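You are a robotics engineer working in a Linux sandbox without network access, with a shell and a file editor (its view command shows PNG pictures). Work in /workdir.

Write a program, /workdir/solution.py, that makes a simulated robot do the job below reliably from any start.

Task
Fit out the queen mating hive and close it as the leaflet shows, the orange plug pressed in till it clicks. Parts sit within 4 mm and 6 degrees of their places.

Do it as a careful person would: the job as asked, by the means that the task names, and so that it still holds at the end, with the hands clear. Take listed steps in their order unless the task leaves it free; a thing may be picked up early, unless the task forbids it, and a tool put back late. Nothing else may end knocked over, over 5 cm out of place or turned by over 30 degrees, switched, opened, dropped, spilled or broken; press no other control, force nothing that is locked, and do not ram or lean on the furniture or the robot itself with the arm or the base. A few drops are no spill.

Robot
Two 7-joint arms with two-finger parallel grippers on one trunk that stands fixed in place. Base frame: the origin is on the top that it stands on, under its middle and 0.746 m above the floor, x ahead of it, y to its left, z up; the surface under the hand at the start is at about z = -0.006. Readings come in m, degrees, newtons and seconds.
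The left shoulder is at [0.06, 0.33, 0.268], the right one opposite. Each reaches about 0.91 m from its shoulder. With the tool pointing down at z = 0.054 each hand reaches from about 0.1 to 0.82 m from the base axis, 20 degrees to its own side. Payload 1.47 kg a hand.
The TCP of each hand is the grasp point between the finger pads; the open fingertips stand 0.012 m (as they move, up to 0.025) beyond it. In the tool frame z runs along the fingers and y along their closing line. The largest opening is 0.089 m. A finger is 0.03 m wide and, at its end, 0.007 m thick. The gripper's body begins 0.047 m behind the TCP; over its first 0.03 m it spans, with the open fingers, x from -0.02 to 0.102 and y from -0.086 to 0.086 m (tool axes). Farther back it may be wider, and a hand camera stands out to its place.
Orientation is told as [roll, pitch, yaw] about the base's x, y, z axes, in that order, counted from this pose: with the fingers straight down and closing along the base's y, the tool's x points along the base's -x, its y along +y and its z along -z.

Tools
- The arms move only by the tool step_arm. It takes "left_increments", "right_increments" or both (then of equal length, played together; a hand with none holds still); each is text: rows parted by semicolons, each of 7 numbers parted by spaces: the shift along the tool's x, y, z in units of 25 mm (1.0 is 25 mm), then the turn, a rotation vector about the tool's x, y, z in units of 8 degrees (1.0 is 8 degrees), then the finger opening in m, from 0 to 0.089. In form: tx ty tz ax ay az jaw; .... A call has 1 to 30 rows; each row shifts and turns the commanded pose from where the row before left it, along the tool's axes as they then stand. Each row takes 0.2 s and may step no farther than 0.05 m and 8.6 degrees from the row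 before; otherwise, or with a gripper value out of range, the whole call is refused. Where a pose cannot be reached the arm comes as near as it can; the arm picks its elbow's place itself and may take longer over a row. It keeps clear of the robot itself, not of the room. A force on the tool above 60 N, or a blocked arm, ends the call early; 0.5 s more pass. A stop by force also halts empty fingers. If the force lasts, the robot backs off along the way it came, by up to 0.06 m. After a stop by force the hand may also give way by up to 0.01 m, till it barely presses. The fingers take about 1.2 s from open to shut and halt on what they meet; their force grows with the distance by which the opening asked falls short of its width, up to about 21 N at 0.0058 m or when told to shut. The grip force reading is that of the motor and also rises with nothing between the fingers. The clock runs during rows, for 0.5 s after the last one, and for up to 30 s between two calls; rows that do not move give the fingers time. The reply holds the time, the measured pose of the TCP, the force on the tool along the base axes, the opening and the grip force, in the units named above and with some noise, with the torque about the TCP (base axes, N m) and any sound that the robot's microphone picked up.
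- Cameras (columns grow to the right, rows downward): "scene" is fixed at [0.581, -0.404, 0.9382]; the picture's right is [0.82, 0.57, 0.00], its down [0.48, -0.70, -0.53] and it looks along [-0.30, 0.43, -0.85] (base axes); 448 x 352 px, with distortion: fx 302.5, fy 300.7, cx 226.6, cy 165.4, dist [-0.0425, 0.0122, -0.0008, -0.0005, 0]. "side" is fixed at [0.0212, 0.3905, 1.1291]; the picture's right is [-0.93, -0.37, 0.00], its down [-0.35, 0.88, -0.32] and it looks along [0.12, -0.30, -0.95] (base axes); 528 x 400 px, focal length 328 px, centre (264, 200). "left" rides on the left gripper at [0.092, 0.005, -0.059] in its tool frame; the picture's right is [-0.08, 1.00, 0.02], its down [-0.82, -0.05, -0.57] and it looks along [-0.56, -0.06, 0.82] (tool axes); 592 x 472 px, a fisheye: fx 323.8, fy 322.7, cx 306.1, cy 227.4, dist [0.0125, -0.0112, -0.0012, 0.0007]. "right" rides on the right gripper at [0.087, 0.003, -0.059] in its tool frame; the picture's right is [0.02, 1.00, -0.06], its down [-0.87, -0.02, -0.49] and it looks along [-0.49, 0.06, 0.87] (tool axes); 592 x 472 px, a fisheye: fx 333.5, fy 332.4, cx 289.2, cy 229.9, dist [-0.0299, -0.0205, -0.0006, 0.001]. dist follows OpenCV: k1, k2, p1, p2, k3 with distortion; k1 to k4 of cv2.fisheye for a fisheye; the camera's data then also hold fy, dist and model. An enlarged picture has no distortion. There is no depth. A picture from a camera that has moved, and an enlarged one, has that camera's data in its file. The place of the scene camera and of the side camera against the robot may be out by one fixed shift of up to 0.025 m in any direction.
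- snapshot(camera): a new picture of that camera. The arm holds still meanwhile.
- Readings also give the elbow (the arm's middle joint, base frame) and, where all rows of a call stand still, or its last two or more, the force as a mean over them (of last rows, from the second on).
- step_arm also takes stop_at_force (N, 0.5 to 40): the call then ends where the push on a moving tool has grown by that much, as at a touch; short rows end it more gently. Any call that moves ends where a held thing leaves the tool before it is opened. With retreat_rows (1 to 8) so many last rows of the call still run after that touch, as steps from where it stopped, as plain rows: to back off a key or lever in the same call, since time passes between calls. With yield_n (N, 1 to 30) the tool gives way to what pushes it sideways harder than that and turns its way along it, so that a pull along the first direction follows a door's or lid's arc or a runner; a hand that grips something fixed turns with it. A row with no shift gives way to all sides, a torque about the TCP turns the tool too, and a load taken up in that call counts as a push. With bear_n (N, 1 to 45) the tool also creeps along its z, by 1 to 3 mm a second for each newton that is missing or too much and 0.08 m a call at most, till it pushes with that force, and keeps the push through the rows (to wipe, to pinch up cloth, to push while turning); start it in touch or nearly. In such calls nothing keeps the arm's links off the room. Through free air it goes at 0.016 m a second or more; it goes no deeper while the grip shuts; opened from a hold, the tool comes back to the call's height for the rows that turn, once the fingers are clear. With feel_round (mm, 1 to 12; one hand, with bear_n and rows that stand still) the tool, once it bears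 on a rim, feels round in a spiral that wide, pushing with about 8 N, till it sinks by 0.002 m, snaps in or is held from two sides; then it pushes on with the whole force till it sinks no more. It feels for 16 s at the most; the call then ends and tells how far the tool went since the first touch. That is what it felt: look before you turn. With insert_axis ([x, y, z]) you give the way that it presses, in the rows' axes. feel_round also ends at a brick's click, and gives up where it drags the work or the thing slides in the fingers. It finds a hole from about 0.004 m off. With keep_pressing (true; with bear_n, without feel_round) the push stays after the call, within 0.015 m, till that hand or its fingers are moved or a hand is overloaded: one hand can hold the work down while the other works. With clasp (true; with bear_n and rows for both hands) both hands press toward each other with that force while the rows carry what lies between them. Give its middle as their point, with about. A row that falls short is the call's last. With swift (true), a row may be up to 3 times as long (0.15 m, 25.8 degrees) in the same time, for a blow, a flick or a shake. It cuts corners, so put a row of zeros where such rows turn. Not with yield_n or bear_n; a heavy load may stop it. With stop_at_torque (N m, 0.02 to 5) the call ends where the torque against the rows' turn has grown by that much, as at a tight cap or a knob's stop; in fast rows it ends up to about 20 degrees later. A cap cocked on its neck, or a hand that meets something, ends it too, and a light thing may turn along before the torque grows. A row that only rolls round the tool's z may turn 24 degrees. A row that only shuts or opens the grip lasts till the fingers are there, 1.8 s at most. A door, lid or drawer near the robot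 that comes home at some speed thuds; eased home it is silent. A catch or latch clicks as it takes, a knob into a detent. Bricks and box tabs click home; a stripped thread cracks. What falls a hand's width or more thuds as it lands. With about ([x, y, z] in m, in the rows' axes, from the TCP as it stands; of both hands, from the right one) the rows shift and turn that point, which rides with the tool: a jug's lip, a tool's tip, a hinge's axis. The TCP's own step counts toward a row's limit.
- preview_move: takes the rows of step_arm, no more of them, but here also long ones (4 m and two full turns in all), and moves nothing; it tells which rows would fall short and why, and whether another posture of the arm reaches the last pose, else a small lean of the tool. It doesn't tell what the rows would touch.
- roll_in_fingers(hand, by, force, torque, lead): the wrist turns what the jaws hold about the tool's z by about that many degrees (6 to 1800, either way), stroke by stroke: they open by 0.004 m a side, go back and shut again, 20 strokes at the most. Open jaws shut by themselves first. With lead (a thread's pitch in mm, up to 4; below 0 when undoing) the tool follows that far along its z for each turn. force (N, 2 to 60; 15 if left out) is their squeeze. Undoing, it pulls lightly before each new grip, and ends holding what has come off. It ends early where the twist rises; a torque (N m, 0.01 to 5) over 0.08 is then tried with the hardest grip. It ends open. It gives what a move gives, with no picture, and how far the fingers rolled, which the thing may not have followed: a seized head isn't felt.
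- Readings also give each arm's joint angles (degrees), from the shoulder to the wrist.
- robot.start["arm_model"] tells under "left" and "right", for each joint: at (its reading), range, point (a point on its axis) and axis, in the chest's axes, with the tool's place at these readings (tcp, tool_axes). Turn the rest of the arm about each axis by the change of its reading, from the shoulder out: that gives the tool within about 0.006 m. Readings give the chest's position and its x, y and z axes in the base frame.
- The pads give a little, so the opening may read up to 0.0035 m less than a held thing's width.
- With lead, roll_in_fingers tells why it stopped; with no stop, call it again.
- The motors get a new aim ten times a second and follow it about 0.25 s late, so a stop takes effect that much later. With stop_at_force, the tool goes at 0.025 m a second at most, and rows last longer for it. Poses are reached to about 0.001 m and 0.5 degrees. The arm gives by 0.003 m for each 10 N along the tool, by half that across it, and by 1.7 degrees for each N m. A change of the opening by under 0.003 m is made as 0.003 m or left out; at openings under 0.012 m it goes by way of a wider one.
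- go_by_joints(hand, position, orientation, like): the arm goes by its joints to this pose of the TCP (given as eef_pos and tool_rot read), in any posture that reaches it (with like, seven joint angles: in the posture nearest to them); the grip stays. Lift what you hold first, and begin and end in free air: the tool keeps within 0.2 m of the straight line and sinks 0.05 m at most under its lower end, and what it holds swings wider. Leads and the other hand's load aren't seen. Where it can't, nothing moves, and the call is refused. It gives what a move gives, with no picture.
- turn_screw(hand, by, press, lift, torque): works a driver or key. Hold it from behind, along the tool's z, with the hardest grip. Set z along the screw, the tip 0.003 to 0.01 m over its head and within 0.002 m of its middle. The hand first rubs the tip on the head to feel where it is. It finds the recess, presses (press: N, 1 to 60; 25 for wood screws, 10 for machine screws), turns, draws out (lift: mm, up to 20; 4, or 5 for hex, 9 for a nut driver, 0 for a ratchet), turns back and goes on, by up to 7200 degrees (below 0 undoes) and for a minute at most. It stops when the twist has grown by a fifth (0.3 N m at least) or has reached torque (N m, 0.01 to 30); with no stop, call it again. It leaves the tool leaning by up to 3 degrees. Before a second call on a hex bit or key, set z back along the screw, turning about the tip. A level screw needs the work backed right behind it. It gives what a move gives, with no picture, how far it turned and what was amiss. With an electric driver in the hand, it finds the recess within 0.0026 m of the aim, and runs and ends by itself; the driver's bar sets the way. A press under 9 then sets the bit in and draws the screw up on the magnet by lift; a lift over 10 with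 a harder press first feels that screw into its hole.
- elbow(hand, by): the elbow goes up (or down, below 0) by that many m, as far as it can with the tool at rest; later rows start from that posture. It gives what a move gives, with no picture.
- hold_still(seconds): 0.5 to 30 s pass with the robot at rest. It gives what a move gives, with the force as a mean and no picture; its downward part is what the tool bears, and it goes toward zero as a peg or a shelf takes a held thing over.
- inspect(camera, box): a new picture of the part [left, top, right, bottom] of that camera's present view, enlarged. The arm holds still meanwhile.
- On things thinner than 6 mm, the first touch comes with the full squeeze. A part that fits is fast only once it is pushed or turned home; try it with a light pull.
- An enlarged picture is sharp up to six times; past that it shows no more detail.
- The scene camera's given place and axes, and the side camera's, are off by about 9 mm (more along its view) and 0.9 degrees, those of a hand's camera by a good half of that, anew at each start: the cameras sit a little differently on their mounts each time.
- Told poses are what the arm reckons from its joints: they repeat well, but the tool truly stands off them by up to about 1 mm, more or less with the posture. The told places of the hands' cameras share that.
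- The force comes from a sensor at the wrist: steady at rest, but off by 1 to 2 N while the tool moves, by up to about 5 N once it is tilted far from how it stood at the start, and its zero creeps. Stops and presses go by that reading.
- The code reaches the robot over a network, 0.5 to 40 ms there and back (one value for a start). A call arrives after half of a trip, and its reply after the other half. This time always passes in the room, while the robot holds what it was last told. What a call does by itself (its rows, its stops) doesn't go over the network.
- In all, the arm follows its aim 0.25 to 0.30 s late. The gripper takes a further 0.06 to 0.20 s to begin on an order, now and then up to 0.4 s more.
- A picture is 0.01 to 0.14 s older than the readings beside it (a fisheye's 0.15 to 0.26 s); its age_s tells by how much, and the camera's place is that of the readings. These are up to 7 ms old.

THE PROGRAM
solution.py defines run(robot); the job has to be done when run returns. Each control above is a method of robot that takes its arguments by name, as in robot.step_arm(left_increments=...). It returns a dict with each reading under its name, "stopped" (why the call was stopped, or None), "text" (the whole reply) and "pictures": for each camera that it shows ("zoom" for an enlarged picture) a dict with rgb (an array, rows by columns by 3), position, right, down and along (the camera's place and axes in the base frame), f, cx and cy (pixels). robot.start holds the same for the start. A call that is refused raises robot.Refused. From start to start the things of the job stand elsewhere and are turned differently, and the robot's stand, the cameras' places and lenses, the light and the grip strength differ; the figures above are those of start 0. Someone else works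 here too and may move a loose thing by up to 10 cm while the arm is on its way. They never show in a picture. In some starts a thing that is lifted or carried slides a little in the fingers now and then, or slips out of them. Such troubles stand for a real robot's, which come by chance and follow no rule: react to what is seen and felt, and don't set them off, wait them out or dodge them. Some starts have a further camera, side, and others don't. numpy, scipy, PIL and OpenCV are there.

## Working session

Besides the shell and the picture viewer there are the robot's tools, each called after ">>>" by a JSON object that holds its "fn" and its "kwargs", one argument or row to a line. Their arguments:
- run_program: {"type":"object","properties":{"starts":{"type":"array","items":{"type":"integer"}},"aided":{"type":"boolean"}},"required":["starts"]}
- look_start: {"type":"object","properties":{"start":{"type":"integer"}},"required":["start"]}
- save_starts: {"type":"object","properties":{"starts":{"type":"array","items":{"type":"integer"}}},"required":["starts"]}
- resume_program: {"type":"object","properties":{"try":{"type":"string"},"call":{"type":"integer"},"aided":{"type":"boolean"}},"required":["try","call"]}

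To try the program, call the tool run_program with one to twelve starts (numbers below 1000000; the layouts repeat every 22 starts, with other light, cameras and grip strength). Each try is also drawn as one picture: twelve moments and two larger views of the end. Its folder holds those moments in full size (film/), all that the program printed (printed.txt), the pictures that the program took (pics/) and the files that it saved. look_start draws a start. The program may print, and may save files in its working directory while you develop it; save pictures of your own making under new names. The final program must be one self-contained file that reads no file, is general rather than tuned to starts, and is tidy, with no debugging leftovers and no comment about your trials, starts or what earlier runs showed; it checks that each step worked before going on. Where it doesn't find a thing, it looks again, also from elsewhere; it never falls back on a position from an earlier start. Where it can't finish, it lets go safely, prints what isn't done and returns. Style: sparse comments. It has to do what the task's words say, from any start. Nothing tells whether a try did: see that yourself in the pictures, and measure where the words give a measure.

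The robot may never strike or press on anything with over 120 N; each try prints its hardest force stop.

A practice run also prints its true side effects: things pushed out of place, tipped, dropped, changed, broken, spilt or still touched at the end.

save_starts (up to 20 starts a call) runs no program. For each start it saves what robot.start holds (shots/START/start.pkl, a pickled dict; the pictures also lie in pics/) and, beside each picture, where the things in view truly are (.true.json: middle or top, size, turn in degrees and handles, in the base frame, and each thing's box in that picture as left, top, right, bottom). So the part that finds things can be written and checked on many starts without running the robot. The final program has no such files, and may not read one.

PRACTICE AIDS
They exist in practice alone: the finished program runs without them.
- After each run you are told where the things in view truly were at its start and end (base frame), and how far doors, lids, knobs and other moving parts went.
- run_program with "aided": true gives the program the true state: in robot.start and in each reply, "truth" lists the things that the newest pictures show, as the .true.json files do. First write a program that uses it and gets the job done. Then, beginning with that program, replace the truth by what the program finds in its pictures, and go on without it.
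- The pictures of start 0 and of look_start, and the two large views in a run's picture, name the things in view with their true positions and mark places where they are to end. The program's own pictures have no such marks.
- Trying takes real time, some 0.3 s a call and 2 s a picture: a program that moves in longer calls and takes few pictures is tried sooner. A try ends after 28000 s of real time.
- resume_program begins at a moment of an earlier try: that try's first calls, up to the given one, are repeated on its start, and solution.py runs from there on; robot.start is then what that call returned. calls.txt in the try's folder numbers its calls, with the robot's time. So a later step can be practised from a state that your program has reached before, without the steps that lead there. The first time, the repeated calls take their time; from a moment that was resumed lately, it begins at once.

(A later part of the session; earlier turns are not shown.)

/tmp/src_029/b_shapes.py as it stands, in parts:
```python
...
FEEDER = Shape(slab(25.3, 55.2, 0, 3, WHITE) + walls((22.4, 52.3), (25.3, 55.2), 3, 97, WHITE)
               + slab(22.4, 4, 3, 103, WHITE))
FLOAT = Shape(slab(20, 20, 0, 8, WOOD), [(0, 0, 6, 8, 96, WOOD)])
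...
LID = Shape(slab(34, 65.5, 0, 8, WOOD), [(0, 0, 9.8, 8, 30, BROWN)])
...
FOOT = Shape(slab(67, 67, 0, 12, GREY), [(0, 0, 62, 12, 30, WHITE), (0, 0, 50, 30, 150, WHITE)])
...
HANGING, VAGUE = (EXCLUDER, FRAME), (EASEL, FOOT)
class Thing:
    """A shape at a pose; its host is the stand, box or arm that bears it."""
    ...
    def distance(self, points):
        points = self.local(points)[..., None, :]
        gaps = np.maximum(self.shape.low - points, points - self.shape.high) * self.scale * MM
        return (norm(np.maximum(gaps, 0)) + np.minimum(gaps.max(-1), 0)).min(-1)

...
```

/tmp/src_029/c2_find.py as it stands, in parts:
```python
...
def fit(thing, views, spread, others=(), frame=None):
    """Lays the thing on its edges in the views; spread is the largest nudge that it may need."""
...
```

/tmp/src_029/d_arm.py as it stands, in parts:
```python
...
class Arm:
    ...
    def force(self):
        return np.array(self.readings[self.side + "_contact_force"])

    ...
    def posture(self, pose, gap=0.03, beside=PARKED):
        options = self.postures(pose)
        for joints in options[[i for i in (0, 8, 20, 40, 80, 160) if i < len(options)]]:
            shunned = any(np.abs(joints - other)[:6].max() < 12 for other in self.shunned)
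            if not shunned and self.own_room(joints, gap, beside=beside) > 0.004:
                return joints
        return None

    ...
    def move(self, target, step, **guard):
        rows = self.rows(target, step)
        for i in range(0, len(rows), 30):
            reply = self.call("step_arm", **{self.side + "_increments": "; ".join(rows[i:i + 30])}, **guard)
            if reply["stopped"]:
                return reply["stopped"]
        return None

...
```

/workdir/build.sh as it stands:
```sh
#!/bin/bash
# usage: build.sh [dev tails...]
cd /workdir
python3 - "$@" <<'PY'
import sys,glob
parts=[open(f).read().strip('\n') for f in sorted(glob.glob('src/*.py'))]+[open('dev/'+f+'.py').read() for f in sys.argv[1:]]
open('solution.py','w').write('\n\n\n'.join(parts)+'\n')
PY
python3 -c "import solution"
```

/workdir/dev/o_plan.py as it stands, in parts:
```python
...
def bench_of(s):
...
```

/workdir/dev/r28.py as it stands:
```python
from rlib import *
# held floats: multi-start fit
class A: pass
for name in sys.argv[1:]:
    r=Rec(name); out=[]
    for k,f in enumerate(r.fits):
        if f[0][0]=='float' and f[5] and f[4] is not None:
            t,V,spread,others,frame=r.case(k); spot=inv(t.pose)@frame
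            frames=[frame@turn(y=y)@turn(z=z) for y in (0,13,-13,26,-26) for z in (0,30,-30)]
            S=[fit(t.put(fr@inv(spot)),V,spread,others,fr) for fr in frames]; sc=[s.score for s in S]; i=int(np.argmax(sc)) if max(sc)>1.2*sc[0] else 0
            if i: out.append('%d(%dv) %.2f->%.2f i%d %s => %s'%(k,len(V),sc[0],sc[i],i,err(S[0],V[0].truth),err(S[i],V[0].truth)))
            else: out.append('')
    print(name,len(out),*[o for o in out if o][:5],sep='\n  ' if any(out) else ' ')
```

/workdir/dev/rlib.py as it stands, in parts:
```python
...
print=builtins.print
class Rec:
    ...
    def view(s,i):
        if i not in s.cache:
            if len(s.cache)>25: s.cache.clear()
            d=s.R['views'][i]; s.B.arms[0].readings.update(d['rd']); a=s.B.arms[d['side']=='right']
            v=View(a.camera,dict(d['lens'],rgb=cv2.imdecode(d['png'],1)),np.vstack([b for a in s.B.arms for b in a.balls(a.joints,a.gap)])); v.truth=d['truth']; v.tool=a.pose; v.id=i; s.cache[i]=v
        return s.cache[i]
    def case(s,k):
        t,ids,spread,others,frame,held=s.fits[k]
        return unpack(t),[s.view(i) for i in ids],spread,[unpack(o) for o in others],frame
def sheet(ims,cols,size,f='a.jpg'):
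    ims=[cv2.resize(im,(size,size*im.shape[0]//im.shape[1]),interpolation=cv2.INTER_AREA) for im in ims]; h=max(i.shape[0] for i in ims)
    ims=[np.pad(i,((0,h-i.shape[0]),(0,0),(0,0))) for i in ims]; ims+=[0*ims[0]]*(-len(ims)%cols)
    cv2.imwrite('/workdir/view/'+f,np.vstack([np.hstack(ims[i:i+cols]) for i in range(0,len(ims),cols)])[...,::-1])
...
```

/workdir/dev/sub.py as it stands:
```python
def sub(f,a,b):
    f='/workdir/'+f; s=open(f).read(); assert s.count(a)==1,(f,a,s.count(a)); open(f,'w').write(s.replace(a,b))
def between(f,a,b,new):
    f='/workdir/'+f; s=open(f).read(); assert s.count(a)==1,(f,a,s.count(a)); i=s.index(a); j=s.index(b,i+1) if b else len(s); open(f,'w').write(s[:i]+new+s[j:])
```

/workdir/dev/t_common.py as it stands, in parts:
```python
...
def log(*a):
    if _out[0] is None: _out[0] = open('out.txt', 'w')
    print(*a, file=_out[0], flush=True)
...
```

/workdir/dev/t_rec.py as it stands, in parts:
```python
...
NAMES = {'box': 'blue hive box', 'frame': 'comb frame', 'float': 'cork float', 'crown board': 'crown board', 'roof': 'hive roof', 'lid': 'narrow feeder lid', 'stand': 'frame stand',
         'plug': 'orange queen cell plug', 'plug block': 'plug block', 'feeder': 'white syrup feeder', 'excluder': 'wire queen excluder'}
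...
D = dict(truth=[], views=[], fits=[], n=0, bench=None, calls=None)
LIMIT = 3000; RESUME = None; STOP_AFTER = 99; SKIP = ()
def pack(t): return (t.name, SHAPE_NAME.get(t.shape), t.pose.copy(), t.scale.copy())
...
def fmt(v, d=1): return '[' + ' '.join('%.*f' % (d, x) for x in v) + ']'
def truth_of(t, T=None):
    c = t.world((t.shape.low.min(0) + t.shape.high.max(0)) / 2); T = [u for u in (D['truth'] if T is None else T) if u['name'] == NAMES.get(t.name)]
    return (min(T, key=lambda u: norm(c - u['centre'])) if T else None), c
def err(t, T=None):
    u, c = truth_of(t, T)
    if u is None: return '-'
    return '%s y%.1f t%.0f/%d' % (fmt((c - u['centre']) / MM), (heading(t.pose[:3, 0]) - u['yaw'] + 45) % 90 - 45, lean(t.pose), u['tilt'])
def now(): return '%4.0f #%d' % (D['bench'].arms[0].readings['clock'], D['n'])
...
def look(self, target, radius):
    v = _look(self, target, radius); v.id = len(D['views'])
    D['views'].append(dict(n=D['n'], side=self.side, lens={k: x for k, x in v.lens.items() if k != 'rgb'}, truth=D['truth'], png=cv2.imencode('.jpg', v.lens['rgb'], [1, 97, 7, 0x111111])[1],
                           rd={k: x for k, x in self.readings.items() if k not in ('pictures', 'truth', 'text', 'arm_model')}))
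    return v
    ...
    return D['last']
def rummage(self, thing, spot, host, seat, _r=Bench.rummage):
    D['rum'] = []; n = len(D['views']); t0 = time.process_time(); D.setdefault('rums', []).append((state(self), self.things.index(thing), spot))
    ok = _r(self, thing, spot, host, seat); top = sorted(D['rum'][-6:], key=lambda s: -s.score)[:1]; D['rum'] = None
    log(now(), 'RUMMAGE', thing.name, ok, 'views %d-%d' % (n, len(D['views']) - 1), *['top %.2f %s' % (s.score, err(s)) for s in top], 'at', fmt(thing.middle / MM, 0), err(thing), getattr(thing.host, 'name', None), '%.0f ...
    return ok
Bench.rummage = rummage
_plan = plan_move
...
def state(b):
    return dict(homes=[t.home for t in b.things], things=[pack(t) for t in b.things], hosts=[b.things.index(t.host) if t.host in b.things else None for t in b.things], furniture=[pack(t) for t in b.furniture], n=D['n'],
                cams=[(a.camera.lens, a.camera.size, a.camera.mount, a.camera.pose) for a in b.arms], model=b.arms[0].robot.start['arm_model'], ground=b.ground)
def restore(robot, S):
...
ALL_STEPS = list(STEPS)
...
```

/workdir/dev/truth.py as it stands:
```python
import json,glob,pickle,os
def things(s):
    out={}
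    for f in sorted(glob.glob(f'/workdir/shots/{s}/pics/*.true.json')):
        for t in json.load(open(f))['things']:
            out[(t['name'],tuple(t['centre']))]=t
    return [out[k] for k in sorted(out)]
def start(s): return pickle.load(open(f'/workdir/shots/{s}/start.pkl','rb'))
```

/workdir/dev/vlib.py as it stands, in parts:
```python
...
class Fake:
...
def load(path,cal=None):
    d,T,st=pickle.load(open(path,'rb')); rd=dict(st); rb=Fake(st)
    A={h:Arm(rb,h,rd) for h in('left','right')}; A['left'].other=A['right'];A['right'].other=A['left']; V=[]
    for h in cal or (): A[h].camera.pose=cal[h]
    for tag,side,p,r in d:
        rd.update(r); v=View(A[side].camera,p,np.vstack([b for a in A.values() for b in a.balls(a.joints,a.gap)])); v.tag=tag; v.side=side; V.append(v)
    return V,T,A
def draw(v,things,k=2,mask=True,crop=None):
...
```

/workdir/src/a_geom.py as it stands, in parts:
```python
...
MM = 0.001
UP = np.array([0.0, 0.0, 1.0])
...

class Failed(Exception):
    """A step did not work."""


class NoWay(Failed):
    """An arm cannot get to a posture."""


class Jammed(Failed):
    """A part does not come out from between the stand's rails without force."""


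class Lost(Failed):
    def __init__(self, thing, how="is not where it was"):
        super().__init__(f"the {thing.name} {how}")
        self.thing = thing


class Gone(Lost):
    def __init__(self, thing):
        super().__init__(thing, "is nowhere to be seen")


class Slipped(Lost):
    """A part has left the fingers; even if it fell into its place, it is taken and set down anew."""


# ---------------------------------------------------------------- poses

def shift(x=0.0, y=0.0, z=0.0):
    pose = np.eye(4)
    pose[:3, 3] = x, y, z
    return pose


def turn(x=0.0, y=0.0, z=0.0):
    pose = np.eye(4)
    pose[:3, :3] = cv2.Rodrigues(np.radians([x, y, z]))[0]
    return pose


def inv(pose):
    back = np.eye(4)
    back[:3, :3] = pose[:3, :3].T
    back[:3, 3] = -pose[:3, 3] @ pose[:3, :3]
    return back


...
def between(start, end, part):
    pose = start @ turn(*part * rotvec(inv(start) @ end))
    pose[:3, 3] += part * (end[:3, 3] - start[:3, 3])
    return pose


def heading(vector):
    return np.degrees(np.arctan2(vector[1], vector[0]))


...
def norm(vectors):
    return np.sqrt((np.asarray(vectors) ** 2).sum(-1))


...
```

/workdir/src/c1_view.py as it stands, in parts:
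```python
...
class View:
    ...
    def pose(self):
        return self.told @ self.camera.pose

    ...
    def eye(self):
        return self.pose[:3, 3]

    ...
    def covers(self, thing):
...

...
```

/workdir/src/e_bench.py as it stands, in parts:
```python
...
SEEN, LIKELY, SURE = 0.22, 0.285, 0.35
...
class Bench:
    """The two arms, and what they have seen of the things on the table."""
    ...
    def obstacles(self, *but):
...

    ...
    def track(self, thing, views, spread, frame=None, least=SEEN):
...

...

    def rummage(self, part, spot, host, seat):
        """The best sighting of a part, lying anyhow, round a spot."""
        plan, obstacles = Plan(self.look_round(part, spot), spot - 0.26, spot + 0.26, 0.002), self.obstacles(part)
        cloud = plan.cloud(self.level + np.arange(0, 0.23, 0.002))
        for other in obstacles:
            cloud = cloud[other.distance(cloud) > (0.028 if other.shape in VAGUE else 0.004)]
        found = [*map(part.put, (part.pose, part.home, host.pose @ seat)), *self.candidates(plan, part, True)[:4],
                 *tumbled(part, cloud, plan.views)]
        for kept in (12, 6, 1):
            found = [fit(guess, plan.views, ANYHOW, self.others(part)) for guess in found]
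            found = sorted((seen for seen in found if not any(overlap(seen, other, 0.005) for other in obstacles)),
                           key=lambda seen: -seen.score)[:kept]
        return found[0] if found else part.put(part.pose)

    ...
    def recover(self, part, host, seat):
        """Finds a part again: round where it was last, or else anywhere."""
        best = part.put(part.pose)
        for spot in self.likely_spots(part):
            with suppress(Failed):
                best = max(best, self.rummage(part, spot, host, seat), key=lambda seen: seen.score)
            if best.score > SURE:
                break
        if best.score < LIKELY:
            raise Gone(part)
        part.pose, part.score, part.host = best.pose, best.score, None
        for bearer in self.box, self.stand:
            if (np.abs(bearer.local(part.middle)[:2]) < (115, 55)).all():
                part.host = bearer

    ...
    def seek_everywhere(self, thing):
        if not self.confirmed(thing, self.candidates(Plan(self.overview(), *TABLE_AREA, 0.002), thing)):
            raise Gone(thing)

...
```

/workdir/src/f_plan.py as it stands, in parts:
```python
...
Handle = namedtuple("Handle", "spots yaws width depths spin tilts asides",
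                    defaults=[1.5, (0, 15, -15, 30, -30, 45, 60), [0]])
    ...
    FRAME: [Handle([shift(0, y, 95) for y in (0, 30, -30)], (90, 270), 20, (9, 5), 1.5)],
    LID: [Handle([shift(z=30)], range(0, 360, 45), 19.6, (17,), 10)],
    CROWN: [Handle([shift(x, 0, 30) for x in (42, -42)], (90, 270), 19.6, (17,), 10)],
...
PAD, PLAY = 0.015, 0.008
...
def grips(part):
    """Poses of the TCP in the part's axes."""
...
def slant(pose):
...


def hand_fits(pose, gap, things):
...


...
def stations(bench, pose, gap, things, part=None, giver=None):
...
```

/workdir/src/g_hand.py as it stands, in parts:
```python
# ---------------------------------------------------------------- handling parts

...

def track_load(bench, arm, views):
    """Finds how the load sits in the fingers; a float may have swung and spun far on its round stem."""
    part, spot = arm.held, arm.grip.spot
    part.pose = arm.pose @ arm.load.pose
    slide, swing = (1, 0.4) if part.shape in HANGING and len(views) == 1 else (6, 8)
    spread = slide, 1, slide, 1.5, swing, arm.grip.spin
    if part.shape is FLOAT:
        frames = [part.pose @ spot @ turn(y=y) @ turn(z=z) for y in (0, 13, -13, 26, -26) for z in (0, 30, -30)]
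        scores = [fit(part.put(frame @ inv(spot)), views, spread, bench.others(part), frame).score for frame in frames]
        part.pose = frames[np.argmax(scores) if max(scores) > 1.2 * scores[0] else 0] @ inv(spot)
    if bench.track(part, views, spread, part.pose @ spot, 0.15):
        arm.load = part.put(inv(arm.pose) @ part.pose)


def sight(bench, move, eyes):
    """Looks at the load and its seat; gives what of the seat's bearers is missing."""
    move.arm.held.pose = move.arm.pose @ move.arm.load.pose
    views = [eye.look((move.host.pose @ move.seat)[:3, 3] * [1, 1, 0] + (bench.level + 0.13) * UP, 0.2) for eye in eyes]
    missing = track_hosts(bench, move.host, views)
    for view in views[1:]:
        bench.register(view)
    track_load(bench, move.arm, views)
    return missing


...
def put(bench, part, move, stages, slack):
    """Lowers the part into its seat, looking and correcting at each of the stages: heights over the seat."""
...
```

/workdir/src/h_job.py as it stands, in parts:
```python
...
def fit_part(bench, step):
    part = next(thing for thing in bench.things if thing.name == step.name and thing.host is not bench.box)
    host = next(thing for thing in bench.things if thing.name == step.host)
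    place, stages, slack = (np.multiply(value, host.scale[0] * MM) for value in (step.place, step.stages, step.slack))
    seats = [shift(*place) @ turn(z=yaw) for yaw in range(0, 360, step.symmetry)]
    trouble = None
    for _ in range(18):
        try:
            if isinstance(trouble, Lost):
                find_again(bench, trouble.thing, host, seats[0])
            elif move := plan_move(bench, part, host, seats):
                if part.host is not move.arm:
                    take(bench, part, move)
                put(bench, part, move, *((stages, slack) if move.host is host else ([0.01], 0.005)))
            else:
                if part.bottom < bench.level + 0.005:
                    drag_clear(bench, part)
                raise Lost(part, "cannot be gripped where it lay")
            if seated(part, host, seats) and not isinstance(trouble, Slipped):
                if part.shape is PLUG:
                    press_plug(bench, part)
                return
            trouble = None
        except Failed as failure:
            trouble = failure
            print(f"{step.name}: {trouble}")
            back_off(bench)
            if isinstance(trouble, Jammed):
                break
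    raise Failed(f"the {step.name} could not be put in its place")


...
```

```bash
cd /workdir && cp /tmp/src_029/c1_view.py src/ && sed -i 's/^FLOAT = .*/FLOAT = Shape(slab(19.6, 19.6, 0, 7.7, WOOD), [(0, 0, 6, 7.7, 96, WOOD)])/' src/b_shapes.py && sed -i 's/max(scores) > 1.2 \* scores\[0\]/max(scores) > 1.45 * scores[0]/' src/g_hand.py && ./build.sh t_common t_rec && cd dev && cat > r31.py <<'E'
from rlib import *
import collections,os
E=collections.defaultdict(list)
for p in sorted(glob.glob('/workdir/runs/02[5789]*/rec.pkl')):
    r=Rec(p.split('/')[-2])
    for k,f in enumerate(r.fits):
        if f[5] and f[4] is not None and len(f[1])==1:
            t,V,spread,others,frame=r.case(k); v=V[0]; u,c=truth_of(t,v.truth)
            if u is None or u['tilt']>1 or abs((heading(t.pose[:3,0])-u['yaw']+45)%90-45)>10: continue
            s=fit(t,V,spread,others,frame)
            if norm(truth_of(s,v.truth)[1]-u['centre'])<0.008: E[t.name].append([*((truth_of(s,v.truth)[1]-u['centre'])@v.tool[:3,:3]/MM),s.score])
for k in E:
    e=np.array(E[k]); print(k,len(e),'mean',e.mean(0),'sd',e.std(0),'max',np.abs(e).max(0),'min %.2f'%e[:,3].min())
E
time python3 r31.py; sed -i 's/1\.2\*sc/1.45*sc/' r28.py;  python3 r28.py 029_start136 029_start117 025_start78 027_start102 028_start114 025_start68 027_start88 029_start152 | cut -c1-110
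```

```text
feeder 58 mean [-0.2  -0.12 -0.32  0.67] sd [0.48 0.57 0.52 0.05] max [1.28 1.58 2.04 0.76] min 0.52
float 92 mean [-0.56 -0.26  0.51  0.44] sd [0.72 0.43 0.69 0.06] max [2.49 1.26 2.16 0.58] min 0.25
frame 158 mean [-0.42 -0.12  0.6   0.4 ] sd [0.86 0.47 1.62 0.12] max [2.82 1.26 5.21 0.69] min 0.14
lid 28 mean [-0.04  0.08  0.63  0.45] sd [0.63 0.68 0.65 0.05] max [1.49 1.4  1.54 0.57] min 0.37
crown board 22 mean [ 0.2  -0.32  0.    0.44] sd [0.76 0.51 0.78 0.08] max [1.64 1.06 1.87 0.59] min 0.34
plug 13 mean [ 0.01 -0.19  0.1   0.68] sd [0.46 0.48 0.74 0.09] max [1.   1.02 1.84 0.82] min 0.51
roof 13 mean [ 0.06 -0.    1.67  0.49] sd [0.67 0.73 0.65 0.05] max [1.43 1.92 2.57 0.57] min 0.42
excluder 36 mean [-0.49  0.32  1.53  0.38] sd [0.83 0.8  1.03 0.09] max [1.9  2.7  3.64 0.64] min 0.22
029_start136
  29
  20(2v) 0.17->0.42 i3 [-0.4 -2.4 1.0] y-0.7 t7/16 => [-0.2 -0.3 0.9] y0.7 t17/16
  22(2v) 0.10->0.47 i9 [-0.7 -16.3 -6.3] y-3.0 t2/30 => [-0.5 -0.4 0.6] y-0.3 t31/30
  30(2v) 0.09->0.16 i3 [0.6 -34.9 -19.2] y-24.4 t5/70 => [0.5 -25.6 -21.9] y-21.1 t11/70
  34(1v) 0.12->0.20 i3 [-0.1 -35.9 -31.8] y-38.8 t2/83 => [0.3 -30.1 -32.2] y-39.1 t9/83
  51(2v) 0.09->0.14 i3 [-0.4 -34.4 -43.2] y35.8 t1/102 => [-0.5 -24.8 -46.4] y33.8 t15/102
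029_start117
  18
  22(1v) 0.15->0.30 i1 [6.7 -0.3 -1.2] y-43.1 t8/0 => [-1.0 0.9 -2.4] y-3.2 t0/0
  24(2v) 0.16->0.35 i8 [15.8 -3.5 -5.9] y-43.4 t8/13 => [1.0 -0.4 0.3] y3.8 t14/13
  26(2v) 0.12->0.20 i7 [14.8 -2.3 -6.3] y-41.3 t8/16 => [0.8 -0.2 -0.1] y-5.5 t15/16
  36(1v) 0.09->0.13 i9 [-7.0 -43.5 -13.8] y-27.2 t5/53 => [-9.5 -62.4 -12.1] y-26.6 t33/53
  44(1v) 0.08->0.12 i3 [-8.0 -48.3 -18.5] y-25.4 t8/58 => [-7.6 -47.0 -16.3] y-28.5 t14/58
025_start78 5
027_start102
  5
  11(1v) 0.25->0.44 i3 [-0.9 0.6 1.2] y0.1 t0/0 => [-1.4 0.8 3.1] y-0.2 t3/0
028_start114 4
025_start68 4
027_start88 4
029_start152 4
real	0m25.756s
user	0m46.321s
sys	0m0.321s
```

```bash
cd /workdir && python3 - <<'E'
import sys; sys.path.insert(0,'dev')
from sub import *
between('src/g_hand.py','def track_load(','def sight','''def track_load(bench, arm, views):
    """Finds how the load sits in the fingers; a float may have swung and spun far on its round stem."""
    def score(pose):
        return fit(part.put(pose), views, spread, bench.others(part), pose @ spot).score

    part, spot = arm.held, arm.grip.spot
    slide, swing = (1, 0.4) if part.shape in HANGING and len(views) == 1 else (6, 8)
    part.pose, spread = arm.pose @ arm.load.pose, (slide, 1, slide, 1.5, swing, arm.grip.spin)
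    if part.shape is FLOAT and score(part.pose) < SEEN:
        turns = [turn(y=y) @ turn(z=z) for y in range(-26, 27, 13) for z in (-30, 0, 30)]
        part.pose = max(part.pose @ spot @ turns @ inv(spot), key=score)
    if bench.track(part, views, spread, part.pose @ spot, 0.15):
        arm.load = part.put(inv(arm.pose) @ part.pose)


''')
sub('src/g_hand.py','''    move.arm.held.pose = move.arm.pose @ move.arm.load.pose
    views = [eye.look((move.host.pose @ move.seat)[:3, 3] * [1, 1, 0] + (bench.level + 0.13) * UP, 0.2) for eye in eyes]
''','''    views = [eye.look((move.host.pose @ move.seat)[:3, 3] * [1, 1, 0] + (bench.level + 0.13) * UP, 0.2) for eye in eyes]
    move.arm.held.pose = move.arm.pose @ move.arm.load.pose
''')
between('src/a_geom.py','class Failed(','# ------','''class Failed(Exception):
    """A step did not work; it is given up once it has failed so many times in the same way."""
    times = 6


class NoWay(Failed):
    """An arm cannot get to a posture."""
    times = 12


class Jammed(Failed):
    """A part does not come out from between the stand's rails without force."""
    times = 1


class Lost(Failed):
    def __init__(self, thing, how="is not where it was"):
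        super().__init__(f"the {thing.name} {how}")
        self.thing = thing


class Gone(Lost):
    """A thing was looked for all over the table in vain."""
    times = 2


class Slipped(Lost):
    """A part has left the fingers; even if it fell into its place, it is taken and set down anew."""


''')
sub('src/e_bench.py','raise Gone(thing)','raise Gone(thing, "is nowhere to be seen")')
sub('src/e_bench.py','raise Gone(part)','raise Gone(part, "is nowhere to be seen")')
sub('src/h_job.py','''    trouble = None
    for _ in range(18):''','''    trouble, troubles = None, []
    for _ in range(18):''')
sub('src/h_job.py','''            trouble = failure
''','''            trouble = failure
            troubles.append(str(trouble))
''')
sub('src/h_job.py','if isinstance(trouble, Jammed):','if troubles.count(str(trouble)) >= trouble.times:')
sub('src/h_job.py','if part.bottom < bench.level + 0.005:','if part.bottom < bench.level + 0.005 and part.score > SURE:')
between('dev/t_rec.py','def rummage(','Bench.rummage = rummage','''def rummage(self, thing, spot, host, seat, _r=Bench.rummage):
    n = len(D['views']); t0 = time.process_time(); D.setdefault('rums', []).append((state(self), self.things.index(thing), spot))
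    s = _r(self, thing, spot, host, seat)
    log(now(), 'RUMMAGE', thing.name, s.score > LIKELY, 'views %d-%d' % (n, len(D['views']) - 1), 'top %.2f %s' % (s.score, err(s)), 'at', fmt(s.middle / MM, 0), '%.0fs' % (time.process_time() - t0))
    return s
''')
E
grep -n "score" src/e_bench.py | head -30; cat dev/res.py; for s in 88 89 93 94 96 99 100 101 102 104 106 109; do echo -n "$s L$((s%22)): "; grep "STEP [34] \|STEP 8\|END" runs/027_start$s/out.txt | awk '{printf "%s ", $1}'; grep SAY runs/027_start$s/out.txt | tail -1 | cut -c1-90; echo; done | grep .
```

```text
87:        if seen.score > SEEN:
108:        if seen.score > least:
110:        return seen.score > least
125:        return sorted(found, key=lambda seen: -seen.score)
134:            if len(looked) < 3 and all(seen.score < SURE and norm(guess.middle - seen.middle) > 0.01 for seen in looked):
137:        best = max(looked, key=lambda seen: seen.score, default=None)
138:        if best is None or best.score < SEEN:
166:                           key=lambda seen: -seen.score)[:kept]
179:                best = max(best, self.rummage(part, spot, host, seat), key=lambda seen: seen.score)
180:            if best.score > SURE:
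182:        if best.score < LIKELY:
184:        part.pose, part.score, part.host = best.pose, best.score, None
203:        if thing.score < SURE and not self.confirmed(thing, found):
231:        for bar, shape in sorted(bars, key=lambda found: -found[0].score):
232:            if shape in missing and bar.score > SEEN and all(norm(bar.middle - part.middle) > 0.014 for part in hanging):
235:                hanging[-1].host, hanging[-1].score = stand, bar.score
import sys,pickle,zlib,base64,subprocess
# res.py run step [stop_after] [tails...]: builds a solution that resumes before this step
run,k=sys.argv[1],int(sys.argv[2]); raw=open(f'/workdir/runs/{run}/state{k}.pkl','rb').read()
open('/workdir/dev/t_res.py','w').write('RESUME = %r\nSKIP = range(%d)\nSTOP_AFTER = %s\n'%(base64.b64encode(zlib.compress(raw)),k,sys.argv[3]))
subprocess.run(['/workdir/build.sh','t_common','t_rec','t_res',*sys.argv[4:]])
n=pickle.loads(raw)['n']; t=[l for l in open(f'/workdir/runs/{run}/out.txt') if f'STEP {k} ' in l][0]
print(t.strip()); print(*open(f'/workdir/runs/{run}/calls.txt').read().split('\n')[n-2:n+1],sep=' | ')
88 L0: 1027 1020 #651 SAY Stopped: the float could not be put in its place. Not done: float, excluder,
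89 L1: 453 1437 1429 #478 SAY Stopped: the excluder could not be put in its place. Not done: excluder, fra
93 L5: 429 2054 3450 3446 #1311 SAY Stopped: the frame could not be put in its place. Not done: frame, frame, l
94 L6: 502  497 #317 SAY Stopped: the float could not be put in its place. Not done: float, excluder,
96 L8: 414  411 #246 SAY Stopped: the float could not be put in its place. Not done: float, float, ex
99 L11: 499 3390 4986 5286  520 #319 SAY excluder: the excluder is pinched in the stand
100 L12: 433 2167 3402 3842 3727 #1259 SAY roof: the roof slipped out of the fingers
101 L13: 414 3322 3577 3573 #953 SAY Stopped: the frame could not be put in its place. Not done: frame, frame, fr
102 L14: 414 925  918 #512 SAY Stopped: the excluder could not be put in its place. Not done: excluder, fra
104 L16: 562 860  851 #443 SAY Stopped: the excluder could not be put in its place. Not done: excluder, fra
106 L18: 334 1107 1393 1861 1739 #997 SAY roof: the box is not where it was
109 L21: 355 2378 2646 2951 2125 #604 SAY excluder: the excluder is not where it was
```

```bash
cd /workdir && sed -i 's/^LIMIT = 3000/LIMIT = 6500/' dev/t_rec.py && ./build.sh t_common t_rec && cat dev/o_plan.py && cd dev && time timeout 550 python3 o_plan.py 2>&1 | cut -c1-200 | tail -30
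```

```text
from vlib import *
import solution,builtins
from truth import things,start
def bench_of(s):
    T=things(s); B=Bench(Fake(start(s))); B.things=[true_thing(t) for t in T if 'leaf' not in t['name']]
    B.box=[t for t in B.things if t.shape is BOX][0]; B.stand=[t for t in B.things if t.shape is STAND][0]
    B.table=Thing('table',TABLE,shift(z=B.box.pose[2,3])); B.furniture=[B.table]+[true_thing(t) for t in T if 'leaf' in t['name']]
    for t in B.things:
        if t.shape is not STAND: t.scale[:]=SC[s%22]
        if t.shape in(FRAME,EXCLUDER): t.host=B.stand
        elif t.shape is PLUG: t.pose=shift(*t.pose[:2,3],B.level+.011*t.scale[0])@turn(z=s*97)@turn(y=90)@shift(z=-.0225)
        else: t.pose[2,3]=B.level
    B.ground=cv2.convexHull(np.vstack([a.shoulder for a in B.arms]+[t.outline() for t in B.things])[:,:2].astype(np.float32))
    return B
STEPS=[(FEEDER,(75,0,12.8),180),(FLOAT,(75,28.2,15.8),90),(FLOAT,(75,-28.2,15.8),90),(EXCLUDER,(41,0,13),180)]+[(FRAME,(x,0,19),180) for x in FRAME_X]+[(LID,(76.2,0,118),180),(CROWN,(-34.7,0,118),180),(PLUG,(-34.7,0,106),30),(ROOF,(0,0,96),180)]
if __name__=='__main__':
  for s in [int(a) for a in sys.argv[1:]] or range(22):
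    B=bench_of(s); out=[]; t0=time.time()
    for shape,p,step in STEPS:
        part=[t for t in B.things if t.shape is shape and t.host is not B.box][0]
        seats=[shift(*np.array(p)*B.box.scale*MM)@turn(z=a) for a in range(0,360,step)]
        m=solution._plan(B,part,seats)
        out.append('%s%d/%d/%.1f'%(m.arm.side[0]+'*'*(m.host is B.table),round(lean(m.grip.pose@FINGERS_DOWN)),round(m.drop/MM),m.cost) if m else '-'+part.name.split()[-1]+'-')
        part.pose=B.box.pose@seats[0]; part.host=B.box
    builtins.print(s,[o for o in out if float(o.split("/")[2])>1.2 or "*" in o],'%.0fs'%(time.time()-t0))
Traceback (most recent call last):
  File "/workdir/dev/o_plan.py", line 22, in <module>
    m=solution._plan(B,part,seats)
TypeError: plan_move() missing 1 required positional argument: 'seats'
real	0m0.501s
user	0m0.600s
sys	0m0.048s
```

```bash
cd /workdir/dev && python3 - <<'E'
s=open('o_plan.py').read()
i=s.index("STEPS=[(FEEDER")
s=s[:i]+'''if __name__=='__main__':
  for s in [int(a) for a in sys.argv[1:]] or range(22):
    B=bench_of(s); out=[]; t0=time.time()
    for a in B.arms: B.furniture.append(Thing("arm's foot", FOOT, shift(*a.shoulder[:2], B.level)))
    for step in ALL_STEPS:
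        part=[t for t in B.things if NAMES[step.name]==t.name and t.host is not B.box][0]; host=[t for t in B.things if NAMES[step.host]==t.name][0]
        seats=[shift(*np.array(step.place)*B.box.scale*MM)@turn(z=a) for a in range(0,360,step.symmetry)]
        m=solution._plan(B,part,host,seats)
        if not m or m.cost>1.5 or m.host is B.table or m.start.giver: out.append('%s %s%d/%d/%.1f'%(step.name[:3],m.arm.side[0]+'*'*(m.host is B.table)+'H'*bool(m.start.giver),slant(m.seat@m.grip.pose),round(m.drop/MM),m.cost) if m else '-'+step.name+'-')
        part.pose=host.pose@seats[0]; part.host=B.box
    builtins.print(s,', '.join(out),'%.0fs'%(time.time()-t0))
'''
open('o_plan.py','w').write(s)
E
time timeout 550 python3 o_plan.py 2>&1 | cut -c1-200 | tail -30
```

```text
0 exc l14/9/1.6, fra r14/9/2.9, plu l30/4/1.8 7s
1 exc r14/9/1.6, fra r0/10/3.1, plu r*30/0/1.7 7s
2 exc l14/5/2.1, fra l0/13/2.8, plu r*15/0/0.4 6s
3 exc r0/6/1.6, fra r0/10/3.0, plu r*24/0/2.3 6s
4 exc r14/9/1.6, fra r14/9/3.0, plu l*14/0/2.7 8s
5 exc r14/9/1.6, fra r0/10/3.1, plu l30/4/2.2 6s
6 exc r14/9/1.6, fra r0/10/3.1, plu l*20/0/2.0 8s
7 exc r14/9/1.6, fra r14/9/2.9, plu r*0/0/0.2 7s
8 exc r14/9/1.6, fra r0/10/3.0, plu r*15/0/1.2 7s
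9 exc l14/9/1.6, fra l0/13/2.8, plu l*15/0/0.8 9s
10 exc l14/9/1.6, fra r0/13/2.8, plu l30/5/2.3 7s
11 exc r14/9/1.6, fra l14/9/2.9, plu l30/4/1.9 6s
12 exc r14/9/1.6, fra r14/9/2.9, plu l*19/0/1.7 7s
13 exc l0/6/1.6, fra r0/10/3.0, -lid-, plu l*24/0/2.1 11s
14 exc r0/6/1.6, fra l0/10/3.0, plu r*0/0/0.1 7s
15 exc r0/6/1.6, fra r14/9/2.9, plu l30/5/2.3 6s
16 exc r14/9/1.6, fra r0/10/3.1, plu l30/3/2.7 7s
17 exc r14/9/1.6, fra r0/10/3.0, plu r*0/0/0.2 9s
18 exc r0/6/1.6, fra r0/10/3.0, plu r*0/0/0.0 8s
19 exc l0/6/1.6, fra r0/10/3.1, plu l*0/0/0.9 8s
20 exc l14/9/1.6, fra l14/9/2.9, plu l*24/0/2.3 12s
21 exc r14/9/1.6, fra r0/10/3.0, plu r*14/0/0.6 9s
real	2m50.348s
user	2m48.515s
sys	0m0.206s
```

```bash
cd /workdir/dev && cat > r32.py <<'E'
from rlib import *
import collections
solution.log=lambda *a:None
r=Rec('027_start101'); S=pickle.load(open(r.path+'/state4.pkl','rb')); B=restore(Fake(dict(r.R['views'][0]['rd'])),S); D['bench']=B
part=[t for t in B.things if t.shape is LID][0]; things=B.obstacles(part); print(fmt(part.middle/MM,0),[(t.name,int(t.distance(part.middle)/MM)) for t in things if t.distance(part.middle)<.15])
why=collections.Counter()
for g in grips(part):
    p=part.pose@g.pose; bad=[t.name for t in [part]+things if not hand_fits(p,g.width+PLAY,[t])]
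    why[bad[0] if bad else 'w%d/%d/%d'%(round(g.width/MM),slant(p),heading(p[:3,0])) if stations(B,p,g.width+PLAY,things,part) else 'arm']+=1
print(why)
step=ALL_STEPS[8]; seats=[shift(*np.array(step.place)*B.box.scale*MM)@turn(z=a) for a in range(0,360,step.symmetry)]
m=solution._plan(B,part,B.box,seats); print(m and (m.cost,m.arm.side,m.host.name))
V=[r.view(i) for i in range(8)]; v=min(V,key=lambda v:norm(v.eye-part.middle)+9*(not v.covers(part))); sheet([draw(v,[part]+B.furniture[1:],2,False)],1,900)
E
python3 r32.py
```

```text
[519 146 6] [('box', 40), ('roof', 125), ('feeder', 63), ('float', 65), ('float', 77), ('excluder', 122), ('table', 16), ('leaflet', 107)]
Counter({'lid': 28, 'box': 24, 'leaflet': 3, 'w21/15/-1': 1})
(np.float64(0.6470966273852637), 'left', 'box')
```

View /workdir/view/a.jpg

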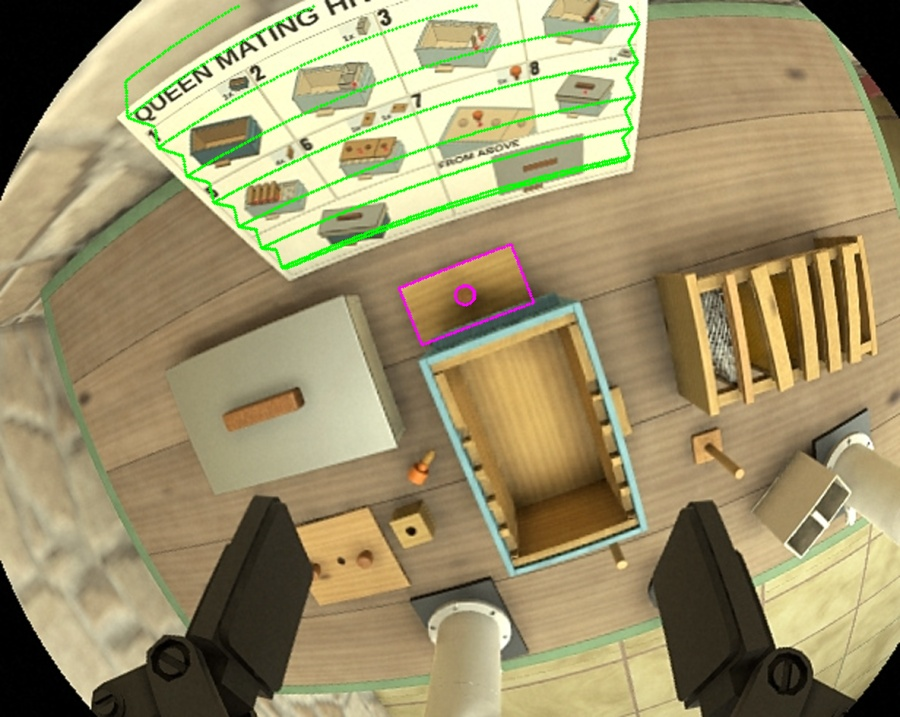

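```bash
cd /workdir && python3 - <<'E'
import sys; sys.path.insert(0,'dev')
from sub import *
sub('src/f_plan.py','LID: [Handle([shift(z=30)], range(0, 360, 45), 19.6, (17,), 10)],','LID: [Handle([shift(z=30)], range(0, 360, 30), 19.6, (17, 12), 10, (0, 8, 15, -15, 22, 30, -30, 45, 60))],')
E
./build.sh t_common t_rec; cd dev; python3 r32.py; python3 o_plan.py 13
```

```text
[519 146 6] [('box', 40), ('roof', 125), ('feeder', 63), ('float', 65), ('float', 77), ('excluder', 122), ('table', 16), ('leaflet', 107)]
Counter({'lid': 120, 'box': 86, 'leaflet': 6, 'w21/15/-1': 2, 'w21/15/28': 1, 'w21/15/-31': 1})
(np.float64(0.6470966273852637), 'left', 'box')
13 exc l0/6/1.6, fra r0/10/3.0, lid l14/0/1.6, plu l*24/0/2.1 9s
```

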